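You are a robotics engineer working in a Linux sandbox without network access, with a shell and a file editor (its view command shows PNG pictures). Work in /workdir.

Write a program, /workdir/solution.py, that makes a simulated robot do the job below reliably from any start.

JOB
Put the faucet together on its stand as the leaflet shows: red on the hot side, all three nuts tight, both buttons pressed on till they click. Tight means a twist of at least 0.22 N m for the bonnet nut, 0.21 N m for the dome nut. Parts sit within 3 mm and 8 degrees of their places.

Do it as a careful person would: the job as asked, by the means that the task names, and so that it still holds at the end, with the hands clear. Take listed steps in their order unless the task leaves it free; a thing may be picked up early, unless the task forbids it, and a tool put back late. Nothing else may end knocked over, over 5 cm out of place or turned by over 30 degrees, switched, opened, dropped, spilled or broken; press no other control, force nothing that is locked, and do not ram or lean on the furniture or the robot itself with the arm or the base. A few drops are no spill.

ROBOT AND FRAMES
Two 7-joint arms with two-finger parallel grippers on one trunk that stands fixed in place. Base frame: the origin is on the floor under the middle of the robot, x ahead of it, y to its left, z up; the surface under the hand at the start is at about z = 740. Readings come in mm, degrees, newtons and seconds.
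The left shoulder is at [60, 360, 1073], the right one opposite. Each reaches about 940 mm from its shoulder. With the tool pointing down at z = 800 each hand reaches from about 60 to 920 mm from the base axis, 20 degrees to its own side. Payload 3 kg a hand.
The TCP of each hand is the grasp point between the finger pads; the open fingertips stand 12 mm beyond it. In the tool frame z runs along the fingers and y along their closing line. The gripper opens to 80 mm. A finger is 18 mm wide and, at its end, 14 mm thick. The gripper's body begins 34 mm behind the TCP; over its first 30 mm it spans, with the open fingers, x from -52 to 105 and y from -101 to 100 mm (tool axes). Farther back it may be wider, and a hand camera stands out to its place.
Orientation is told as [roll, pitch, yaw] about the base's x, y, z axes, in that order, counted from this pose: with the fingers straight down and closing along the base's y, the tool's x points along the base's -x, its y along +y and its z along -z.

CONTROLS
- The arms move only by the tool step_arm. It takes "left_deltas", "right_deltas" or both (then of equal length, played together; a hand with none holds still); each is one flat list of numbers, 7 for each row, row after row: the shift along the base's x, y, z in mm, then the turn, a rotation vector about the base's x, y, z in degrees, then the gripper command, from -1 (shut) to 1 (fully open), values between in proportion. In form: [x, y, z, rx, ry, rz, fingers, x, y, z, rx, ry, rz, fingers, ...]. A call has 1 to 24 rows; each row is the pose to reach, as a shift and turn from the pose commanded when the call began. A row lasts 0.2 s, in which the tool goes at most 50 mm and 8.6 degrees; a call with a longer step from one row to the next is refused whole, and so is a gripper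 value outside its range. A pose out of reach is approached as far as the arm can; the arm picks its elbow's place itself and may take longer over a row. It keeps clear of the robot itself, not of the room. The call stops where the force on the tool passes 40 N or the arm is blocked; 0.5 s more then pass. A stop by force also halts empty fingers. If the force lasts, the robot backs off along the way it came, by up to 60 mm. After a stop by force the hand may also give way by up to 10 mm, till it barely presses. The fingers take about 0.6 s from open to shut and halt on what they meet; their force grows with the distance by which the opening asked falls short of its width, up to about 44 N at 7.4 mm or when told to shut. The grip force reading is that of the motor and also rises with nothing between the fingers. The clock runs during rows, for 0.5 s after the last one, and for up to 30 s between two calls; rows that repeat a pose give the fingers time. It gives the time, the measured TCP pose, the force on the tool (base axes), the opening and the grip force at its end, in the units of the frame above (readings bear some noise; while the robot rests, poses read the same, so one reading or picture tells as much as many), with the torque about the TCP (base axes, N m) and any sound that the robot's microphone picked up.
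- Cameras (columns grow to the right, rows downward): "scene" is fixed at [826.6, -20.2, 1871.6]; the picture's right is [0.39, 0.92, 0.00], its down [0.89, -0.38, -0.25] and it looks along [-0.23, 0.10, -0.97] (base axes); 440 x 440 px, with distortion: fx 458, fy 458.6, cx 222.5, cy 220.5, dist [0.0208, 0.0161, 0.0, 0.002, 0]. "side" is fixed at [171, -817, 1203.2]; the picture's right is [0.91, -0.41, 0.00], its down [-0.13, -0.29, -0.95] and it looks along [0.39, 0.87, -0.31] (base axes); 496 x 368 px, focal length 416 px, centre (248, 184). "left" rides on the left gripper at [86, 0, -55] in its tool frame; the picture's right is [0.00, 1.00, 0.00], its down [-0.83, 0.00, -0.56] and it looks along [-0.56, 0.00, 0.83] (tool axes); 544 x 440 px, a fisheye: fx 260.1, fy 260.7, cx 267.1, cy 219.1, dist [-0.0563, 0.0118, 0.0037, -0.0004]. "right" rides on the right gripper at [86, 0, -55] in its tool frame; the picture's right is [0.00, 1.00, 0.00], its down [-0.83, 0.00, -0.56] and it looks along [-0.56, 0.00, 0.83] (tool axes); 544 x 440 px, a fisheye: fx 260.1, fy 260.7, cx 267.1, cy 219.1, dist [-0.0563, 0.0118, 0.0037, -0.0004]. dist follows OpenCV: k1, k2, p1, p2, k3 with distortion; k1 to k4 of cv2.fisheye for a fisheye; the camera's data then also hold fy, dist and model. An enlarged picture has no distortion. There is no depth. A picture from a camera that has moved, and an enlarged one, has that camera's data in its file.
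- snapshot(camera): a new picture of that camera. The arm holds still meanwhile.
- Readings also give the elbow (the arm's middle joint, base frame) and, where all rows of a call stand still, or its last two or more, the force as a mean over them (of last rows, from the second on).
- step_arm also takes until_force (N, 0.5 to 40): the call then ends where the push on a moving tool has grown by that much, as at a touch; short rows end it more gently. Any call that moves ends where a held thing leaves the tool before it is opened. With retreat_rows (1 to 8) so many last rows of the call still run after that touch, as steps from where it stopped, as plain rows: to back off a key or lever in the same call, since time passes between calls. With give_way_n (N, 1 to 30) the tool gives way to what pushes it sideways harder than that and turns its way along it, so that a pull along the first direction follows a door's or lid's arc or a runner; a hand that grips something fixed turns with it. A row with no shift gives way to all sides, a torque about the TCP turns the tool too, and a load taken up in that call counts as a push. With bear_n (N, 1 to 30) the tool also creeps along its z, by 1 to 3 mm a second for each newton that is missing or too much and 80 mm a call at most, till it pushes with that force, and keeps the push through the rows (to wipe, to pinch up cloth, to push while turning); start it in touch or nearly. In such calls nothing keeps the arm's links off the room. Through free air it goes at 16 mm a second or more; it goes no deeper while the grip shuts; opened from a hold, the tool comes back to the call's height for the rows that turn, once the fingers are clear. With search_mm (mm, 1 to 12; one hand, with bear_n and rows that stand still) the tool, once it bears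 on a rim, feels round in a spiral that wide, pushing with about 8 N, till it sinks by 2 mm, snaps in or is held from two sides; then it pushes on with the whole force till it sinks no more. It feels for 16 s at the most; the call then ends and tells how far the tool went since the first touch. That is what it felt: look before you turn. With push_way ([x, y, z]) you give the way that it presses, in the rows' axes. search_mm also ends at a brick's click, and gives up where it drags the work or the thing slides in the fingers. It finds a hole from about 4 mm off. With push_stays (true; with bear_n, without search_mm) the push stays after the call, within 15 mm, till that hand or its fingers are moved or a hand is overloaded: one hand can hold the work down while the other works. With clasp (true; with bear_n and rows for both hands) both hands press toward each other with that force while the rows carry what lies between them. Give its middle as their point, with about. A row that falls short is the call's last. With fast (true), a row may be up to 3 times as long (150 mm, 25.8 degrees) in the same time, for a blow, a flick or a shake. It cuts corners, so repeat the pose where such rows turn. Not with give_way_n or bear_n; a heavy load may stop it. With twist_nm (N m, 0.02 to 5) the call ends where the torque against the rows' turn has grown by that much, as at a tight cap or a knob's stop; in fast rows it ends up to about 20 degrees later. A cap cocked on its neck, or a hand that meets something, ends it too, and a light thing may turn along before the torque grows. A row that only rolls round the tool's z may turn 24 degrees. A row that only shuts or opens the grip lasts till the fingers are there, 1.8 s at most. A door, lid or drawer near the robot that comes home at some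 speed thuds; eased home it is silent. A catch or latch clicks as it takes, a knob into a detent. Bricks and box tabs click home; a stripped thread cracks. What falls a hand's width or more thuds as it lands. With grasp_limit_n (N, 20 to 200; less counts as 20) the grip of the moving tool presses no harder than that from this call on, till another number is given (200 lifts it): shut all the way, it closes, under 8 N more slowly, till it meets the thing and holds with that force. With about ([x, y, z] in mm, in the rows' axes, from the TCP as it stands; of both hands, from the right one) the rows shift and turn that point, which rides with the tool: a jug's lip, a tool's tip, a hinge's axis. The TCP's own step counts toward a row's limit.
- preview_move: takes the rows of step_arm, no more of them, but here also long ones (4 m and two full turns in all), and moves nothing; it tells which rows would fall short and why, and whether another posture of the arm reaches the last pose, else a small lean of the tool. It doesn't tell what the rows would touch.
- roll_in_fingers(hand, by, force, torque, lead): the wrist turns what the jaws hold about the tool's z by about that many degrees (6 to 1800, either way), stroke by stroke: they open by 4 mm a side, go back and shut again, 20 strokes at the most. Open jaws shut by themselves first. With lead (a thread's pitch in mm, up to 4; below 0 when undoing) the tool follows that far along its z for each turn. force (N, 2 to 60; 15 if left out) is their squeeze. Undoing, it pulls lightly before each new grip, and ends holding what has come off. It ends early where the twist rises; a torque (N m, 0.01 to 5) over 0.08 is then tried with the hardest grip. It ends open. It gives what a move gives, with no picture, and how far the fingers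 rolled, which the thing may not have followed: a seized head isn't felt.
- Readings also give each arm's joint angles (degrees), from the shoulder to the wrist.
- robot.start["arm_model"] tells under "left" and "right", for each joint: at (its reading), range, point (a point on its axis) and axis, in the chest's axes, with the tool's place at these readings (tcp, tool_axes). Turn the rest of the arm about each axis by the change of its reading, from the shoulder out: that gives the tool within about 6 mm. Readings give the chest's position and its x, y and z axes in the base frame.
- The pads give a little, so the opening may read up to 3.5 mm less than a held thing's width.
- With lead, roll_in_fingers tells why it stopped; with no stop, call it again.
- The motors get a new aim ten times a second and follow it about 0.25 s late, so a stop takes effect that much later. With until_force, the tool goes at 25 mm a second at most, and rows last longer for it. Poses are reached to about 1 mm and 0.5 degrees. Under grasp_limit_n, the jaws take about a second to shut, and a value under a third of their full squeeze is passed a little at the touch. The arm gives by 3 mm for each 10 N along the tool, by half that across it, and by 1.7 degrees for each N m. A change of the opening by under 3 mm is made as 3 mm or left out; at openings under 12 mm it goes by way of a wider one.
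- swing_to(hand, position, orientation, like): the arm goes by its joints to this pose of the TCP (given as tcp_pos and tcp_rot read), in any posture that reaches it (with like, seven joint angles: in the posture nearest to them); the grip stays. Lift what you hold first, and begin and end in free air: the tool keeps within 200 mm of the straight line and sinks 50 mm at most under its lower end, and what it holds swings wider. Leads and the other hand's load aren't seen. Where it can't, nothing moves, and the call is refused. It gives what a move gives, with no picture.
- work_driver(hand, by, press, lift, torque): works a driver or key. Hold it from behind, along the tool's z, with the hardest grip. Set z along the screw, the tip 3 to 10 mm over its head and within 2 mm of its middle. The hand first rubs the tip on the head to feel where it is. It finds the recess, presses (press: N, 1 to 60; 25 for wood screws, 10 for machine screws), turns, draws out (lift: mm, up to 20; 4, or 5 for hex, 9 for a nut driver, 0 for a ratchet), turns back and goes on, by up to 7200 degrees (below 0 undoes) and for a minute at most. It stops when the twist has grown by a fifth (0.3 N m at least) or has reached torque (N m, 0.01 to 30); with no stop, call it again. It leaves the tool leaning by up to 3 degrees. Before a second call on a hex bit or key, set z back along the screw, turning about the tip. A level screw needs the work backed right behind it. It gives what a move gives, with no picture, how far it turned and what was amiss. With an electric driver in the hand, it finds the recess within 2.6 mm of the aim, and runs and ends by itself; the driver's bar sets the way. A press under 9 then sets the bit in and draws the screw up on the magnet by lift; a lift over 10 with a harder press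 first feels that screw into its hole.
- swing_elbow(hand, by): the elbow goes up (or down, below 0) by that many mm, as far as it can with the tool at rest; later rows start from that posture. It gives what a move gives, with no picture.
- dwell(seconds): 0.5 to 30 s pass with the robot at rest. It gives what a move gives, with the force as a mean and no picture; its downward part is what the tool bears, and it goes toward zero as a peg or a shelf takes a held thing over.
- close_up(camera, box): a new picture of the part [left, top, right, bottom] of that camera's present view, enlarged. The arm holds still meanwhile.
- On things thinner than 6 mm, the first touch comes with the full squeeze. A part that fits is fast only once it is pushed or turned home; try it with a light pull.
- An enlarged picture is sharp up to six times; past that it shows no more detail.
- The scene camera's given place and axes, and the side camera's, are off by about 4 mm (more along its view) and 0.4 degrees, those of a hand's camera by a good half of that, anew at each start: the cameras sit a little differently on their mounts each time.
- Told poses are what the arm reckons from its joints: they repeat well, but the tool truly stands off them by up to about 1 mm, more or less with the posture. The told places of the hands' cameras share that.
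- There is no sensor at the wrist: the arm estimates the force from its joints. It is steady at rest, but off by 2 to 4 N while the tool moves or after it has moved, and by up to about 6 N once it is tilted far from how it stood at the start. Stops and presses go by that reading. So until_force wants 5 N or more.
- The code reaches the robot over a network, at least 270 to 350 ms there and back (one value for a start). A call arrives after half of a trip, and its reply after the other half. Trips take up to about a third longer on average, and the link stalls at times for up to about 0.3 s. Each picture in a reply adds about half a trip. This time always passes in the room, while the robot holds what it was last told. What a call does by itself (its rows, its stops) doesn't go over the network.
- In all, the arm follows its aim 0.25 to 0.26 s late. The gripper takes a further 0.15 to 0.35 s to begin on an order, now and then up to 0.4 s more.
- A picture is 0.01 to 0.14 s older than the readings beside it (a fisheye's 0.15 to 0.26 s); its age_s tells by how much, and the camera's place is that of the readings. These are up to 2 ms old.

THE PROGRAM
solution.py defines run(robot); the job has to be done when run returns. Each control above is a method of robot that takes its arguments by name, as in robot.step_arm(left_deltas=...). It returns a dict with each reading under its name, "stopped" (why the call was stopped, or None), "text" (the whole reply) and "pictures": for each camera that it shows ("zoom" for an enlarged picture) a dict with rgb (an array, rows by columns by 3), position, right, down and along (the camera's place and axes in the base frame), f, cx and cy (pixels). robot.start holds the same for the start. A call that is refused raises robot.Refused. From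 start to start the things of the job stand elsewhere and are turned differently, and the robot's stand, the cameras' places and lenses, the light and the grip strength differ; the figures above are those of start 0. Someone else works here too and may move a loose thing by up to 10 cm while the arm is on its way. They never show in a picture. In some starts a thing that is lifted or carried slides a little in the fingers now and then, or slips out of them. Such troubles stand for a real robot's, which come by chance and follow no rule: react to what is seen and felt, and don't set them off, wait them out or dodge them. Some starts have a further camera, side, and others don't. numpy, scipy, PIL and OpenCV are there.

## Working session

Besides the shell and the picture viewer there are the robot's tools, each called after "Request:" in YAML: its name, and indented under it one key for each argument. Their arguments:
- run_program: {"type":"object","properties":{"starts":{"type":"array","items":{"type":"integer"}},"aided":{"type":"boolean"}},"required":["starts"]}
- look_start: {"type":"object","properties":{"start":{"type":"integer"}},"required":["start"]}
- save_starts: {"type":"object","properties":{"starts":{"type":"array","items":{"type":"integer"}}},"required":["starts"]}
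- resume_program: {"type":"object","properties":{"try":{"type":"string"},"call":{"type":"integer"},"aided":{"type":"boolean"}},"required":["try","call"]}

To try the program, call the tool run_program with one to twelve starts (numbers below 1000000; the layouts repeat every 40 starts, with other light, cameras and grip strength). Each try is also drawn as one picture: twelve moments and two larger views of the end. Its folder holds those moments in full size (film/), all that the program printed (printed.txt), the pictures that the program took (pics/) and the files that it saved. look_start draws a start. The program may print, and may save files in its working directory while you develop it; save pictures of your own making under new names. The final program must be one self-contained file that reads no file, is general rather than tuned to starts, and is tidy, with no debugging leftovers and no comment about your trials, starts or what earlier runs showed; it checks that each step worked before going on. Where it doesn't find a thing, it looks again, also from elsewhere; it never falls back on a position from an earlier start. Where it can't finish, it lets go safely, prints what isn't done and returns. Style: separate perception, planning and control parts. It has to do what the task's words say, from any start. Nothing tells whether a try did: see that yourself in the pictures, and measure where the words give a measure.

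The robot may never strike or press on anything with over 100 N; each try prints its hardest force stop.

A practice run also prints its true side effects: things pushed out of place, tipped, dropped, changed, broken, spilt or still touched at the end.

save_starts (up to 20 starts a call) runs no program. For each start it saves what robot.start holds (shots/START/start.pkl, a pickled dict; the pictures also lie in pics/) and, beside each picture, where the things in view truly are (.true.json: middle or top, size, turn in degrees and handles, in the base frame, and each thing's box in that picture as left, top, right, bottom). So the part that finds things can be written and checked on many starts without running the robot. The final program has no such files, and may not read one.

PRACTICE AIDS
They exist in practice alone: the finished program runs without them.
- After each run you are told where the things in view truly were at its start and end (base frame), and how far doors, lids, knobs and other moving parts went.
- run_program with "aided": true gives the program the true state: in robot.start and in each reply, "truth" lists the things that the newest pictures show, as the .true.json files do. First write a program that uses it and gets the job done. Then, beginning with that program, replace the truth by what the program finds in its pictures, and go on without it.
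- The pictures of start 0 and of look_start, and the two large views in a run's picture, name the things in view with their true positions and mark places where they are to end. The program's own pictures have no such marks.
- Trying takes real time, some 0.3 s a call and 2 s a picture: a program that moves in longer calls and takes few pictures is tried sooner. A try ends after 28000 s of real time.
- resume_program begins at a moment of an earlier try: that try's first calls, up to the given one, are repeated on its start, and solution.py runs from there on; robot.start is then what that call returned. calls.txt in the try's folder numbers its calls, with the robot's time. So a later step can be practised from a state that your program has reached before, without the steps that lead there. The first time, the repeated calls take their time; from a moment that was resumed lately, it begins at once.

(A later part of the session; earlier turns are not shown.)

Request:
resume_program:
  try: "046_start19"
  call: 112
  aided: true

```text
start 19: the program ran to its end; ended at 297 s after 41 calls; force stops 1, the hardest at 40 N; side effects: none; picture: runs/053_start19/film.png
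truly, at the start (base frame, mm): deck gasket middle [646.0, 374.0, 759.0], turned -86.0 degrees; deck plate middle [541.0, 406.0, 747.0], turned 84.0 degrees; valve seat middle [454.0, 243.0, 745.0], turned -3.0 degrees; red cartridge middle [758.0, 207.0, 770.0], turned 135.0 degrees; trim sleeve middle [885.0, -205.0, 755.0], turned -82.0 degrees; faucet handle middle [569.0, -252.0, 752.0], turned -111.0 degrees; valve seat middle [408.0, 67.0, 745.0], turned 54.0 degrees; blue cartridge middle [769.0, 153.0, 770.0], turned 40.0 degrees; trim sleeve middle [466.0, -102.0, 755.0], turned -128.0 degrees; faucet handle middle [587.0, -327.0, 752.0], turned 98.0 degrees; faucet spout middle [776.0, 43.0, 753.0], turned -178.0 degrees; lift rod middle [741.0, -117.0, 810.0], turned -90.0 degrees; bonnet nut middle [832.0, 192.0, 748.0], turned -32.0 degrees; red index button middle [701.0, -300.0, 745.0], turned 114.0 degrees; bonnet nut middle [603.0, 501.0, 748.0], turned 27.0 degrees; blue index button middle [828.0, -172.0, 745.0], turned 67.0 degrees
truly, at the end (base frame, mm): deck gasket middle [628.0, 101.0, 791.0], turned -90.0 degrees; deck plate middle [541.0, 406.0, 747.0], turned 84.0 degrees; valve seat middle [454.0, 243.0, 745.0], turned -3.0 degrees; red cartridge middle [758.0, 207.0, 770.0], turned 135.0 degrees; trim sleeve middle [885.0, -205.0, 755.0], turned -82.0 degrees; faucet handle middle [569.0, -252.0, 752.0], turned -111.0 degrees; valve seat middle [408.0, 67.0, 745.0], turned 54.0 degrees; blue cartridge middle [769.0, 153.0, 770.0], turned 40.0 degrees; trim sleeve middle [466.0, -102.0, 755.0], turned -128.0 degrees; faucet handle middle [587.0, -327.0, 752.0], turned 98.0 degrees; faucet spout middle [776.0, 43.0, 753.0], turned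 -178.0 degrees; lift rod middle [741.0, -117.0, 810.0], turned -90.0 degrees; bonnet nut middle [832.0, 192.0, 748.0], turned -32.0 degrees; red index button middle [701.0, -300.0, 745.0], turned 114.0 degrees; bonnet nut middle [603.0, 501.0, 748.0], turned 27.0 degrees; blue index button middle [828.0, -172.0, 745.0], turned 67.0 degrees
                                                                                                                                                                                                                                                                                                                                                                                                                                                                                                                                                                                                                                                                                                                                                                                                                                                                                                                                                                                                                                                                                                                                                                                                                                                                                                                                                                                                                                                                                                                                                                                                                                                                                                                                                                                                                                                                                                                                                                                                                                                                                                                                         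                                                                                                                                                                                                                                                                                                                                                                                                                                                      
end
```

```bash
cd /workdir/runs; d=$(ls -d 0*/ | tail -1); echo $d; grep -av "^ *$" $d/printed.txt | cut -c1-190 | head -40
```

```text
053_start19/
[110]     drive [ 0.4   0.27 16.45] [1.4 0.6 2.3]
[111]   pressed the gasket right 12.45 clicks 0 ERR [ -0.9  -0.2 -15.5] tilt 14
[118]     drive [ 0.4   1.31 17.55] [ 0.1 -0.1  2.7]
[120]   pressed the gasket right 13.55 clicks 0 ERR [ -0.9  -0.2 -15.5] tilt 14
[128]     drive [0.9  0.05 8.75] [ 3.5 -1.4  0.4]
[129]   pressed the gasket right 4.75 clicks 0 ERR [-0.9 -1.2 -6.5] tilt 8
[141]     drive [0.3  2.21 2.65] [ 1.7 -0.4 33.5]
[144]   pressed the gasket right -0.75 clicks 0 err [-0.9 -1.2  0.5] tilt 0
end
```

```bash
cd /workdir/dev; ls; wc -l p*.py
```

```text
base0.py
base1.py
build.py
cal.pkl
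data.py
drops.py
e1.py
e2.py
e3.py
e4.py
e5.py
e50.py
e51.py
e52.py
e53.py
e54.py
e55.py
e56.py
e57.py
e58.py
e59.py
e6.py
e60.py
e61.py
e62.py
e63.py
ed.py
fit0.py
fk.py
harness.py
joints.sh
lib.py
meas.py
mkscenes.py
off.py
p1_geometry.py
p2_shapes.py
p3_perception.py
p4_planning.py
p5_control.py
p6_job.py
pics.py
rep.sh
rv.py
scenes.pkl
slides.py
smoke.py
stands.txt
summ.sh
t1.py
t10.py
t11.py
t12.py
t13.py
t14.py
t15.py
t16.py
t17.py
t2.py
t20.py
t21.py
t22.py
t23.py
t3.py
t30.py
t31.py
t32.py
t33.py
t34.py
t35.py
t36.py
t37.py
t38.py
t39.py
t4.py
t5.py
t6.py
t7.py
t8.py
t9.py
viz.py
x1.py
x2.py
x3.py
x40.py
x41.py
x42.py
x43.py
xfull.py
   175 p1_geometry.py
   248 p2_shapes.py
   517 p3_perception.py
   553 p4_planning.py
   255 p5_control.py
   466 p6_job.py
    11 pics.py
  2225 total
```

```bash
cd /workdir/dev; cat p3_perception.py
```

```text
# ====================================================================== perception

LEAN_MARGIN = 0.04, 0.12
EDGE_CONTRAST = 1.6     # grey levels a pixel: weaker slopes are grain


class Camera:
    """What has been learned about a hand's camera."""

    def __init__(self):
        self.mount = frame()                        # its true place in the frame that it is told to have
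        self.table_colour = np.full(3, 128.0)


def pose_of_picture(picture):
    return frame(picture['position'], np.stack([picture[key] for key in ('right', 'down', 'along')], 1))


class View:
    """An enlarged picture (so without distortion), with the hand that took it."""

    def __init__(self, picture, camera, hand=None):
        self.rgb = picture['rgb'].astype(np.float32)
        self.told = pose_of_picture(picture)
        self.focal, self.centre = picture['f'], np.array([picture['cx'], picture['cy']])
        self.camera, self.hand = camera, hand
        self.size = np.array(self.rgb.shape[1::-1])

    @property
    def pose(self):
        return self.told @ self.camera.mount

    @property
    def eye(self):
        return self.pose[:3, 3]

    @cached_property
    def smooth(self):
        return cv2.GaussianBlur(self.rgb, (0, 0), 0.9)

    @cached_property
    def slopes(self):
        soft = cv2.GaussianBlur(self.rgb, (0, 0), 1.5)
        return [cv2.Sobel(soft, -1, dx, 1 - dx, scale=1 / 8) for dx in (1, 0)]

    @cached_property
    def colours(self):
        """How much each pixel is of each colour, judged against the green table."""
        r, g, b = np.log((cv2.GaussianBlur(self.rgb, (0, 0), 1.2) + 8) / (self.camera.table_colour + 8)).T
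        warm, cool, light = (r - g).T, (b - g).T, np.maximum(np.maximum(r, g), b).T
        red = ramp(warm + 0.8 * np.minimum(cool, 0), 0.3, 0.55)
        blue = ramp(cool - warm, 0.25, 0.5)
        brass = ramp(-cool, 0.17, 0.33) * (1 - red)
        black = ramp(-light, 0.7, 1.0) * (1 - brass) * (1 - red) * (1 - blue)
        plain = np.clip(1 - red - blue - brass - black, 0, 1)
        grey = ramp(warm + 0.3 * cool, 0.0, 0.13) * plain
        maps = dict(red=red, blue=blue, brass=brass, black=black,
                    pale=np.maximum(grey, ramp(light, 0.15, 0.5) * plain),
                    white=grey * ramp(light, -0.1, 0.15), dark=grey * ramp(-light, 0.05, 0.25) + black,
                    green=plain - grey)
        return {name: np.ascontiguousarray(value, np.float32) for name, value in maps.items()}

    def project(self, points):
        """The pixels of points of the base frame, and the size of a pixel there."""
        local = carry(inverse(self.pose), points)
        depth = np.maximum(local[..., 2:], 1e-3)
        return self.centre + self.focal * local[..., :2] / depth, depth[..., 0] / self.focal

    def margin(self, pixels):
        return np.minimum(pixels, self.size - 1 - pixels).min(-1)

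    def shows(self, point, margin=10):
        return self.margin(self.project(point)[0]) > margin

    def hidden(self, points, screens, owner=None):
        """Which of the points lie behind one of the screens, the thing that they belong to, or the hand."""
        steps = np.geomspace(0.8, 130, 36)[None, :, None]
        rays = points[:, None] + steps * unit(self.eye - points)[:, None]
        blocked = np.zeros(len(points), bool)
        for thing in screens:
            blocked |= (thing.distance(rays) < 0.05 * steps[..., 0] - 0.5).any(1)
        if owner is not None:
            blocked |= (owner.distance(rays) < -0.25).any(1)
        if self.hand is not None:
            lengths = np.minimum(np.arange(50, 140, 2.5), np.linalg.norm(points - self.eye, axis=1)[:, None] - 0.8)
            local = carry(inverse(self.hand.pose), self.eye + lengths[..., None] * unit(points - self.eye)[:, None])
            blocked |= np.min([solid.distance(local) for solid in self.hand.shape.solids[:7]], axis=(0, 2)) < 0.5
        return blocked


def sample(image, pixels):
    pixels = np.clip(pixels, -1e4, 1e4).astype(np.float32)
    return cv2.remap(image, pixels[..., 0], pixels[..., 1], cv2.INTER_LINEAR, borderMode=cv2.BORDER_REPLICATE)


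class Trace:
    """The visible edges of a thing, as they should lie in one view."""

    def __init__(self, view, thing, screens=()):
        self.view = view
        points, tangents = thing.shape.outline(carry(inverse(thing.pose), view.eye))
        seen = view.margin(view.project(carry(thing.pose, points))[0]) > 4
        seen[seen] = ~view.hidden(carry(thing.pose, points[seen]), screens, thing)
        self.own, self.tangents = points[seen], tangents[seen]
        self.place(thing.pose)

    def place(self, pose):
        self.points = carry(pose, self.own)
        self.pixels, self.scale = self.view.project(self.points)
        self.along = unit(self.view.project(self.points + 0.1 * self.tangents @ pose[:3, :3].T)[0] - self.pixels)
        self.normals = np.stack([-self.along[:, 1], self.along[:, 0]], 1)
        # How far each edge moves across itself in the picture (in mm at its depth) as its point moves.
        camera = self.view.pose[:3, :3]
        slant = np.sum(self.normals * (self.pixels - self.view.centre), 1) / self.view.focal
        self.pull = np.column_stack([self.normals, -slant]) @ camera.T

    def measure(self, reach):
        """How far (mm) across each edge the picture's own edge lies, and whether there is one."""
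        span = max(2.0, reach / np.median(self.scale))
        steps = np.arange(-np.ceil(span) - 1.5, np.ceil(span) + 1.6, 0.5)
        across = self.pixels[:, None] + self.normals[:, None] * steps[None, :, None]
        profile = sum(sample(self.view.smooth, across + k * self.along[:, None]) for k in (-2, -1, 0, 1, 2)) / 5
        slope = np.linalg.norm(profile[:, 2:] - profile[:, :-2], axis=2) / np.sqrt(3)
        before, middle, after = slope[:, :-2], slope[:, 1:-1], slope[:, 2:]
        steps = steps[2:-2]
        peaks = np.sqrt(middle) * (middle >= np.maximum(before, after)) * np.exp(-0.5 * (steps / span) ** 2)
        pick = np.arange(len(peaks)), peaks.argmax(1)
        bend = np.minimum(before[pick] - 2 * middle[pick] + after[pick], -1e-6)
        offset = steps[pick[1]] + 0.25 * (before[pick] - after[pick]) / bend
        return offset * self.scale, (peaks[pick] > 0) & (middle[pick] > EDGE_CONTRAST)

    def agreement(self):
        """For each point, how well an edge of the picture lies on it: 0 to 1."""
        offset, found = self.measure(0.8)
        return found * np.exp(-0.5 * (offset / np.maximum(0.35, 0.6 * self.scale)) ** 2)

    def support(self, shifts):
        """The summed strength of the picture's edges under the trace, for each shift of the thing."""
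        pixels = self.view.project(self.points + shifts[:, None])[0]
        slope = sum(sample(image, pixels) * self.normals[:, k, None] for k, image in enumerate(self.view.slopes))
        return np.tanh(np.linalg.norm(slope, axis=2) / 8).sum(1)


def traces_of(thing, views, screens=()):
    return [trace for trace in (Trace(view, thing, screens) for view in views) if len(trace.own) >= 8]


def small_move(change):
    return frame(change[:3], turn(change[3:]))


def levers(pull, arms, axes):
    return np.hstack([pull @ axes, np.radians(np.cross(arms, pull)) @ axes])


def fit(thing, views, slack, screens=(), reach=2.5, pivot=None, camera=None):
    """The thing moved till its edges lie on the pictures' edges; its score tells how well they do.

    slack is how far it may plausibly be off: three shifts and three turns in the pivot's frame.
    Given a camera (the one that took the views), its mount is fitted along with the thing.
    """
    slack = np.maximum(np.concatenate([slack, [2.5, 2.5, 2.5, 0.3, 0.3, 0.3] if camera else []]), 1e-3)
    change, result = np.zeros(len(slack)), Thing(thing.shape, thing.pose)
    pivot = frame(thing.position) if pivot is None else pivot
    traces = traces_of(result, views, screens)
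    for round_, now in enumerate(np.geomspace(reach, 0.5, 8)):
        if round_ == 4:
            traces = traces_of(result, views, screens)
        if not traces:
            return result
        rows, misses, weights, tolerances = [], [], [], []
        for trace in traces:
            offset, found = trace.measure(now)
            row = levers(trace.pull, trace.points - pivot[:3, 3], pivot[:3, :3])
            if camera:
                row = np.hstack([row, -levers(trace.pull, trace.points - trace.view.eye, trace.view.pose[:3, :3])])
            rows.append(row)
            misses.append(offset)
            weights.append(found * min(1.0, 30 / len(offset)) / (0.06 + 0.3 * trace.scale) ** 2)
            tolerances.append(np.maximum(now / 3, 0.4 * trace.scale))
        rows, misses, weights, tolerances = map(np.concatenate, (rows, misses, weights, tolerances))
        step = np.zeros(len(slack))
        for _ in range(6):
            trust = weights / (1 + ((misses - rows @ step) / tolerances) ** 2)
            step = np.linalg.solve(rows.T @ (rows * trust[:, None]) + np.diag(slack ** -2.0),
                                   rows.T @ (trust * misses) - change / slack ** 2)
        change += step
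        result.pose = pivot @ small_move(change[:6]) @ inverse(pivot) @ thing.pose
        if camera:
            camera.mount = small_move(change[6:])
        for trace in traces:
            trace.place(result.pose)
    agreement = np.concatenate([trace.agreement() for trace in traces])
    result.score = agreement.sum() / max(len(agreement), 30)
    return result


def confirms(view, thing, screens=()):
    """The share of a thing's edges that a view bears out; 1 if it shows too few of them to tell."""
    trace = Trace(view, thing, screens)
    return trace.agreement().mean() if len(trace.own) >= 25 else 1.0


def slide_onto_edges(thing, views, shifts, screens=()):
    """The thing at that one of the shifts where the most edges lie under its own."""
    traces = traces_of(thing, views, screens)
    if not traces:
        return Thing(thing.shape, thing.pose)
    support = sum(trace.support(shifts) for trace in traces) / max(30, sum(len(trace.own) for trace in traces))
    return Thing(thing.shape, shifted(thing.pose, shifts[support.argmax()]), support.max())


def grid(first, second, span, spacing):
    """Shifts that fill a square along two directions."""
    ticks = np.arange(-span, span + 1e-6, spacing)
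    return (ticks[:, None, None] * first + ticks[None, :, None] * second).reshape(-1, 3)


def paint_score(thing, views, screens=()):
    """How well the colours in the views suit the thing: about 1 at best."""
    total = 0.0
    for colour, weight, points in thing.shape.paint:
        points = carry(thing.pose, points[::len(points) // 80 + 1])
        values = []
        for view in views:
            pixels = view.project(points)[0]
            seen = (view.margin(pixels) > 1) & ~view.hidden(points, screens)
            values.append(sample(view.colours[colour], pixels[None])[0][seen])
        values = np.concatenate(values)
        total += weight * (values.mean() if len(values) else 0.0)
    return total


def centred(shape, pose):
    """The pose, shifted so that the shape's middle lies over the origin."""
    return shifted(pose, -carry(pose, shape.middle) * (X + Y))


class Mosaic:
    """The views' colours, laid out on level planes as if seen from straight above."""

    low, high, spacing = np.array([180.0, -760.0]), np.array([1060.0, 760.0]), 2.5

    def __init__(self, views):
        self.views = views
        ticks = [np.arange(a, b, self.spacing) for a, b in zip(self.low, self.high)]
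        self.cells = np.stack(np.meshgrid(*ticks, [0.0], indexing='ij'), -1)[:, :, 0]
        self.planes = {}

    def layer(self, colour, z):
        z = 8 * round(z / 8)
        if z not in self.planes:
            cells, looks = self.cells + Z * z, []
            for view in self.views:
                pixels = view.project(cells)[0].astype(np.float32)
                weight = ramp(view.margin(pixels), 0, 15) * unit(view.eye - cells)[..., 2] ** 10
                looks.append((view, pixels, weight.astype(np.float32)))
            self.planes[z] = looks
        looks = self.planes[z]
        return sum(sample(view.colours[colour], pixels) * weight for view, pixels, weight in looks) / \
            np.maximum(sum(weight for _, _, weight in looks), 1e-6)

    @cached_property
    def table(self):
        """The cells that lie well inside the table's edges."""
        green = cv2.morphologyEx((self.layer('green', TABLE_Z) > 0.4).astype(np.uint8), cv2.MORPH_OPEN, np.ones((9, 9)))
        if not green.any():
            return green == 0
        return cv2.erode(cv2.fillConvexPoly(green, cv2.convexHull(cv2.findNonZero(green)), 1), np.ones((21, 21))) > 0

    def candidates(self, shape, count, known=(), floor=TABLE_Z):
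        """The poses on a level floor, clear of known things, at which the colours suit the shape best."""
        best = np.full(self.cells.shape[:2], -np.inf)
        chosen, poses = np.zeros(best.shape, int), []
        height = carry(shape.rests[0], shape.middle)[2]
        layers = {colour: self.layer(colour, floor + height) for colour in {entry[0] for entry in shape.paint}}
        for rest in shape.rests:
            for yaw in [0] if shape.round else np.arange(0, shape.period, 5):
                pose = frame(rotation=turn(Z * yaw)) @ centred(shape, rest)
                score = sum(cv2.filter2D(layer, -1, self.kernel(shape, pose, colour), borderType=cv2.BORDER_CONSTANT)
                            for colour, layer in layers.items())
                chosen[score > best] = len(poses)
                best = np.maximum(best, score)
                poses.append(pose)
        best[~self.table] = -np.inf
        best -= 0.5 * self.footprints(known, floor)
        found = []
        for _ in range(count):
            cell = np.unravel_index(best.argmax(), best.shape)
            if best[cell] < 0.15:
                break
            found.append(Thing(shape, shifted(poses[chosen[cell]], self.cells[cell] + Z * floor), best[cell]))
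            best[np.linalg.norm(self.cells - self.cells[cell], axis=2) < min(shape.radius + 4, 30)] = -np.inf
        return found

    def footprints(self, things, floor):
        """The cells over which one of the things stands higher than a floor."""
        taken = np.zeros(self.cells.shape[:2], np.uint8)
        for thing in things:
            for solid in thing.shape.solids:
                skin = carry(thing.pose, solid.skin(thing.shape.spacing))
                cells = np.rint((skin[skin[:, 2] > floor + 1, :2] - self.low) / self.spacing).astype(np.int32)
                if len(cells):
                    cv2.fillConvexPoly(taken, cv2.convexHull(cells[:, ::-1].copy()), 1)
        return taken

    def kernel(self, shape, pose, colour):
        entries = [(weight, np.rint(carry(pose, points)[:, :2] / self.spacing).astype(int))
                   for name, weight, points in shape.paint if name == colour]
        half = np.max([np.abs(cells).max(0) for _, cells in entries], axis=0)
        kernel = np.zeros(2 * half + 1, np.float32)
        for weight, cells in entries:
            np.add.at(kernel, tuple((cells + half).T), weight / len(cells))
        return kernel


def facing(views, thing, count=3):
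    """Those of the views that show a thing best."""
    shown = [view for view in views if view.shows(thing.middle)]
    return sorted(shown, key=lambda view: np.linalg.norm(view.eye - thing.middle))[:count]


def about_middle(thing, rotation):
    middle = thing.middle
    return Thing(thing.shape, frame(middle) @ frame(rotation=rotation) @ frame(-middle) @ thing.pose)


def rested(thing):
    """A thing raised or lowered till it touches the table."""
    return Thing(thing.shape, shifted(thing.pose, Z * (TABLE_Z - thing.skin[:, 2].min())))


def laid(shape, place, yaw=0.0):
    """A shape lying on the table with its middle over a place."""
    return Thing(shape, frame((*place[:2], TABLE_Z), turn(Z * yaw)) @ centred(shape, shape.rests[0]))


def at_rest(thing):
    """How a thing will lie once it is let go on the table: a list of one, or of none if that can't be told."""
    part, tilt = thing.shape.part, tilt_of(thing.pose)
    if part.round:
        forms = (part, ON_ITS_SIDE[part], part if part in EITHER_WAY_UP else UPSIDE_DOWN.get(part))
        form = forms[round(tilt / 90)]
        known = form in looks_of(part) and abs(wrap(tilt, 90)) < 18
        return [laid(form, carry(thing.pose, form.middle * Z), heading(thing.pose[:, 2]) + 90)] if known else []
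    ups = [thing.pose[:3, :3] @ rest[2, :3] for rest in part.rests]
    return [rested(about_middle(thing, turn_between(up, Z))) for up in ups if up[2] > 0.95]


def variants(guess):
    """The turns and leans that the colours alone can't tell from a guess."""
    shape = guess.shape
    if shape.round:
        return [about_middle(guess, turn(Z * shape.period * k / 3)) for k in range(3 if shape.period else 1)]
    yaws = (0, -3, 3) if shape is SPOUT or shape.period < 360 else (0, -3, 3, 180, 177, 183)
    if shape.part.round and not shape.leans:
        yaws = range(0, 360, 12)
    things = [about_middle(guess, turn(Z * yaw)) for yaw in yaws]
    if shape is PLATE:
        leans = [X * a for a in (-8, 8)] + [Y * a for a in (-20, -10, 10, 20)]
        things += [rested(about_middle(thing, turn(thing.pose[:3, :3] @ lean))) for thing in things for lean in leans]
    if shape is SPOUT:
        things += [rested(about_middle(thing, turn(np.cross(thing.pose[:3, 0], Z) * a)))
                   for thing in things for a in (-9, 9)]
    return things


def refit(thing, views, screens=(), reach=2.5):
    """A lying thing fitted to the views; its score is the product of its edges' and its colours'.

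    A long one counts as lying flat unless it clearly leans: chrome looks thinner than it is, and so farther.
    """
    shape = thing.shape
    close = sum(np.linalg.norm(view.eye - thing.middle) < 250 for view in views)
    level = [4, 4, 1.0 * (close > 1 and shape is not SPOUT), 0, 0, 6 if shape.period else 0]
    fits = [fit(flat, views, level, screens, reach) for flat in (at_rest(thing) if shape.leans else [thing])]
    if shape.leans:
        leaning = fit(thing, views, [4, 4, 3, 5, 5, 6], screens, reach)
        if leaning.skin[:, 2].min() < TABLE_Z - 1.5:
            leaning = fit(rested(leaning), views, level, screens, reach)
        if not fits or leaning.score > fits[0].score + LEAN_MARGIN[shape is SPOUT]:
            fits = [leaning]
    if shape.paint:
        fits[0].score *= ramp(paint_score(fits[0], views, screens), 0.0, 0.45)
    return fits[0]


def settle(guesses, views, screens=(), spread=6):
    """The best fit that lies near one of the guesses."""
    slid = [slide_onto_edges(guess, views, grid(X, Y, spread, 1.2), screens) for guess in guesses]
    slid.sort(key=lambda thing: -thing.score)
    return max((refit(thing, views, screens) for thing in slid[:4]), key=lambda thing: thing.score)


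def relocate(thing, views, screens, doubtful):
    """A lying part fitted anew to close views; if it is doubtful, also as it would look had it fallen otherwise."""
    if thing.shape is ROD:
        return fit(thing, views, [1.5, 1.5, 0, 2, 2, 0], screens, reach=4)
    fits = [refit(thing, views, screens), settle(variants(thing), views, screens, 4)]
    fits += [settle(variants(laid(shape, thing.middle)), views, screens)
             for shape in looks_of(thing.shape.part) if doubtful and shape is not thing.shape]
    return max(fits, key=lambda other: other.score - 0.06 * (other.pose[:3, 2] @ thing.pose[:3, 2] < 0.8))


def refit_held(thing, tool, view, screens):
    """A held part fitted to a view: as it was gripped or slid straight down, unless it has clearly moved more."""
    slid = fit(thing, [view], [0.1, 0.5, 1.5, 0, 0, 0], screens, pivot=tool)
    moved = fit(slid, [view], [1.5, 0.3, 1.5, 0, 0, 0], screens, pivot=tool)
    turned = fit(moved, [view], [1.5, 0.3, 1.5, 0.5, 4, 0.5], screens, pivot=tool)
    if not thing.shape.part.round:
        return turned
    best = max((slid, 0), (moved, 0.12), (turned, 0.27), key=lambda entry: entry[0].score - entry[1])[0]
    off_centre = carry(inverse(tool), best.middle)[1]
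    return Thing(best.shape, shifted(best.pose, -off_centre * tool[:3, 1]), best.score)


def find_offered(thing, hand, view):
    """A part in the other hand, between whose pads it may have sagged or slid."""
    sagged = [Thing(thing.shape, hand.pose @ frame(rotation=turn(Y * angle)) @ inverse(hand.pose) @ thing.pose)
              for angle in range(-16, 17, 4)]
    shifts = grid(hand.pose[:3, 0], hand.pose[:3, 2], 15, 1.25)
    slid = sorted((slide_onto_edges(guess, [view], shifts, [hand]) for guess in sagged), key=lambda guess: -guess.score)
    return max((fit(guess, [view], [2, 1, 2, 2, 2, 2], [hand], pivot=hand.pose) for guess in slid[:4]),
               key=lambda guess: guess.score)


def find_tip(rod, tool, view, screens):
    """The held rod, turned about the fingers till its tip lies where the view shows its edges to end."""
    tip, past = (Trace(view, Thing(shape, rod.pose), screens) for shape in (ROD_TIP, PAST_ROD_TIP))
    if len(tip.own) < 18 or not len(past.own):
        return rod
    shifts = grid(np.cross(tool[:3, 1], rod.pose[:3, 2]), tool[:3, 1] / 3, 10, 0.33)
    support = tip.support(shifts) / len(tip.own) - 0.5 * past.support(shifts) / len(past.own)
    shift = shifts[np.argmax(support - 0.015 * np.linalg.norm(shifts, axis=1))]
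    swing = turn_between(rod.position - tool[:3, 3], rod.position + shift - tool[:3, 3])
    return Thing(rod.shape, frame(tool[:3, 3], swing) @ frame(-tool[:3, 3]) @ rod.pose, rod.score)


def overlap(a, b):
    return max(np.mean(b.distance(a.skin) < -1), np.mean(a.distance(b.skin) < -1)) > 0.15


def recognise(wanted, mosaic, known, least=0.3, floor=TABLE_Z, tumbled=False):
    """The wanted parts (with their numbers) as far as the mosaic's views show them clear of known things."""
    fits = []
    for part, number in wanted.items():
        for shape in looks_of(part) if tumbled else [part] * (part is not ROD):
            for guess in mosaic.candidates(shape, number + 3, known, floor):
                views = facing(mosaic.views, guess)
                if views:
                    fits.append(settle(variants(guess), views, known))
    found = []
    for thing in sorted(fits, key=lambda thing: -thing.score):
        part = thing.shape.part
        if thing.score > least and sum(other.shape.part is part for other in found) < wanted[part] \
                and not any(overlap(thing, other) for other in [*known, *found]):
            found.append(thing)
    return found


class Scene:
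    """What is known to be on the table."""

    def __init__(self):
        self.stand = {}         # its pose as each hand sees it
        self.furniture = []     # the leaflet, the rack and the rod's holder
        self.loose = []         # the parts that lie about
        self.built = []         # the parts on the stand, in its frame
        self.upset = False      # whether a part has been lost, so that it or others may have fallen over

    def things(self, side, without=None, built=None):
        """All things but one, as a hand sees them, with all or so many of the parts on the stand."""
        stand = self.stand[side]
        faucet = [Thing(STAND, stand)] + [Thing(part.shape, stand @ part.pose) for part in self.built[:built]]
        return [thing for thing in faucet + self.furniture + self.loose if thing is not without]

    def around(self, side, thing, span=150):
        """The other things that may hide one."""
        return [other for other in self.things(side, thing) if other.distance(thing.middle) < span]

    def lying(self, part):
        return [thing for thing in self.loose if thing.shape.part is part]

    def missing(self):
        """The parts whose places aren't known, with their numbers."""
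        known = [thing.shape.part for thing in self.loose + self.built]
        return {shape: number - known.count(shape) for shape, number in LOOSE_PARTS.items()
                if number > known.count(shape)}

    def take_stock(self, side, mosaic):
        """Forget the parts that the mosaic's views don't bear out; find the furniture and the unknown parts."""
        self.upset = bool(self.loose or self.built)
        self.loose = [thing for thing in self.loose if thing.shape is ROD
                      or refit(thing, facing(mosaic.views, thing), self.around(side, thing)).score > 0.38]
        if GASKET in self.missing():
            self.loose += recognise({GASKET: 1}, mosaic, self.things(side), floor=TABLE_Z + RACK.height)
        have = [thing.shape for thing in self.furniture]
        self.furniture += recognise({shape: 1 for shape in (LEAFLET, RACK, HOLDER) if shape not in have},
                                    mosaic, self.things(side))
        self.loose += recognise(self.missing(), mosaic, self.things(side), tumbled=self.upset)
        if ROD in self.missing():
            self.loose += [Thing(ROD, holder.pose @ frame(ROD_SOCKET)) for holder in self.furniture
                           if holder.shape is HOLDER]

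    def review(self, side, view):
        """Forget the parts that a view shows to be gone, and look in it for the missing ones."""
        count = len(self.loose)
        for thing in [thing for thing in self.loose if thing.shape is not ROD]:
            others = self.around(side, thing)
            spots = carry(thing.pose, thing.shape.paint[0][2][::7])
            if view.shows(spots, 15).all() and view.hidden(spots, others).mean() < 0.2:
                if refit(thing, [view], others).score < 0.2 and settle([thing], [view], others).score < 0.25:
                    self.loose.remove(thing)
        if len(self.loose) < count:
            self.loose += recognise(self.missing(), Mosaic([view]), self.things(side), 0.45, tumbled=self.upset)
```

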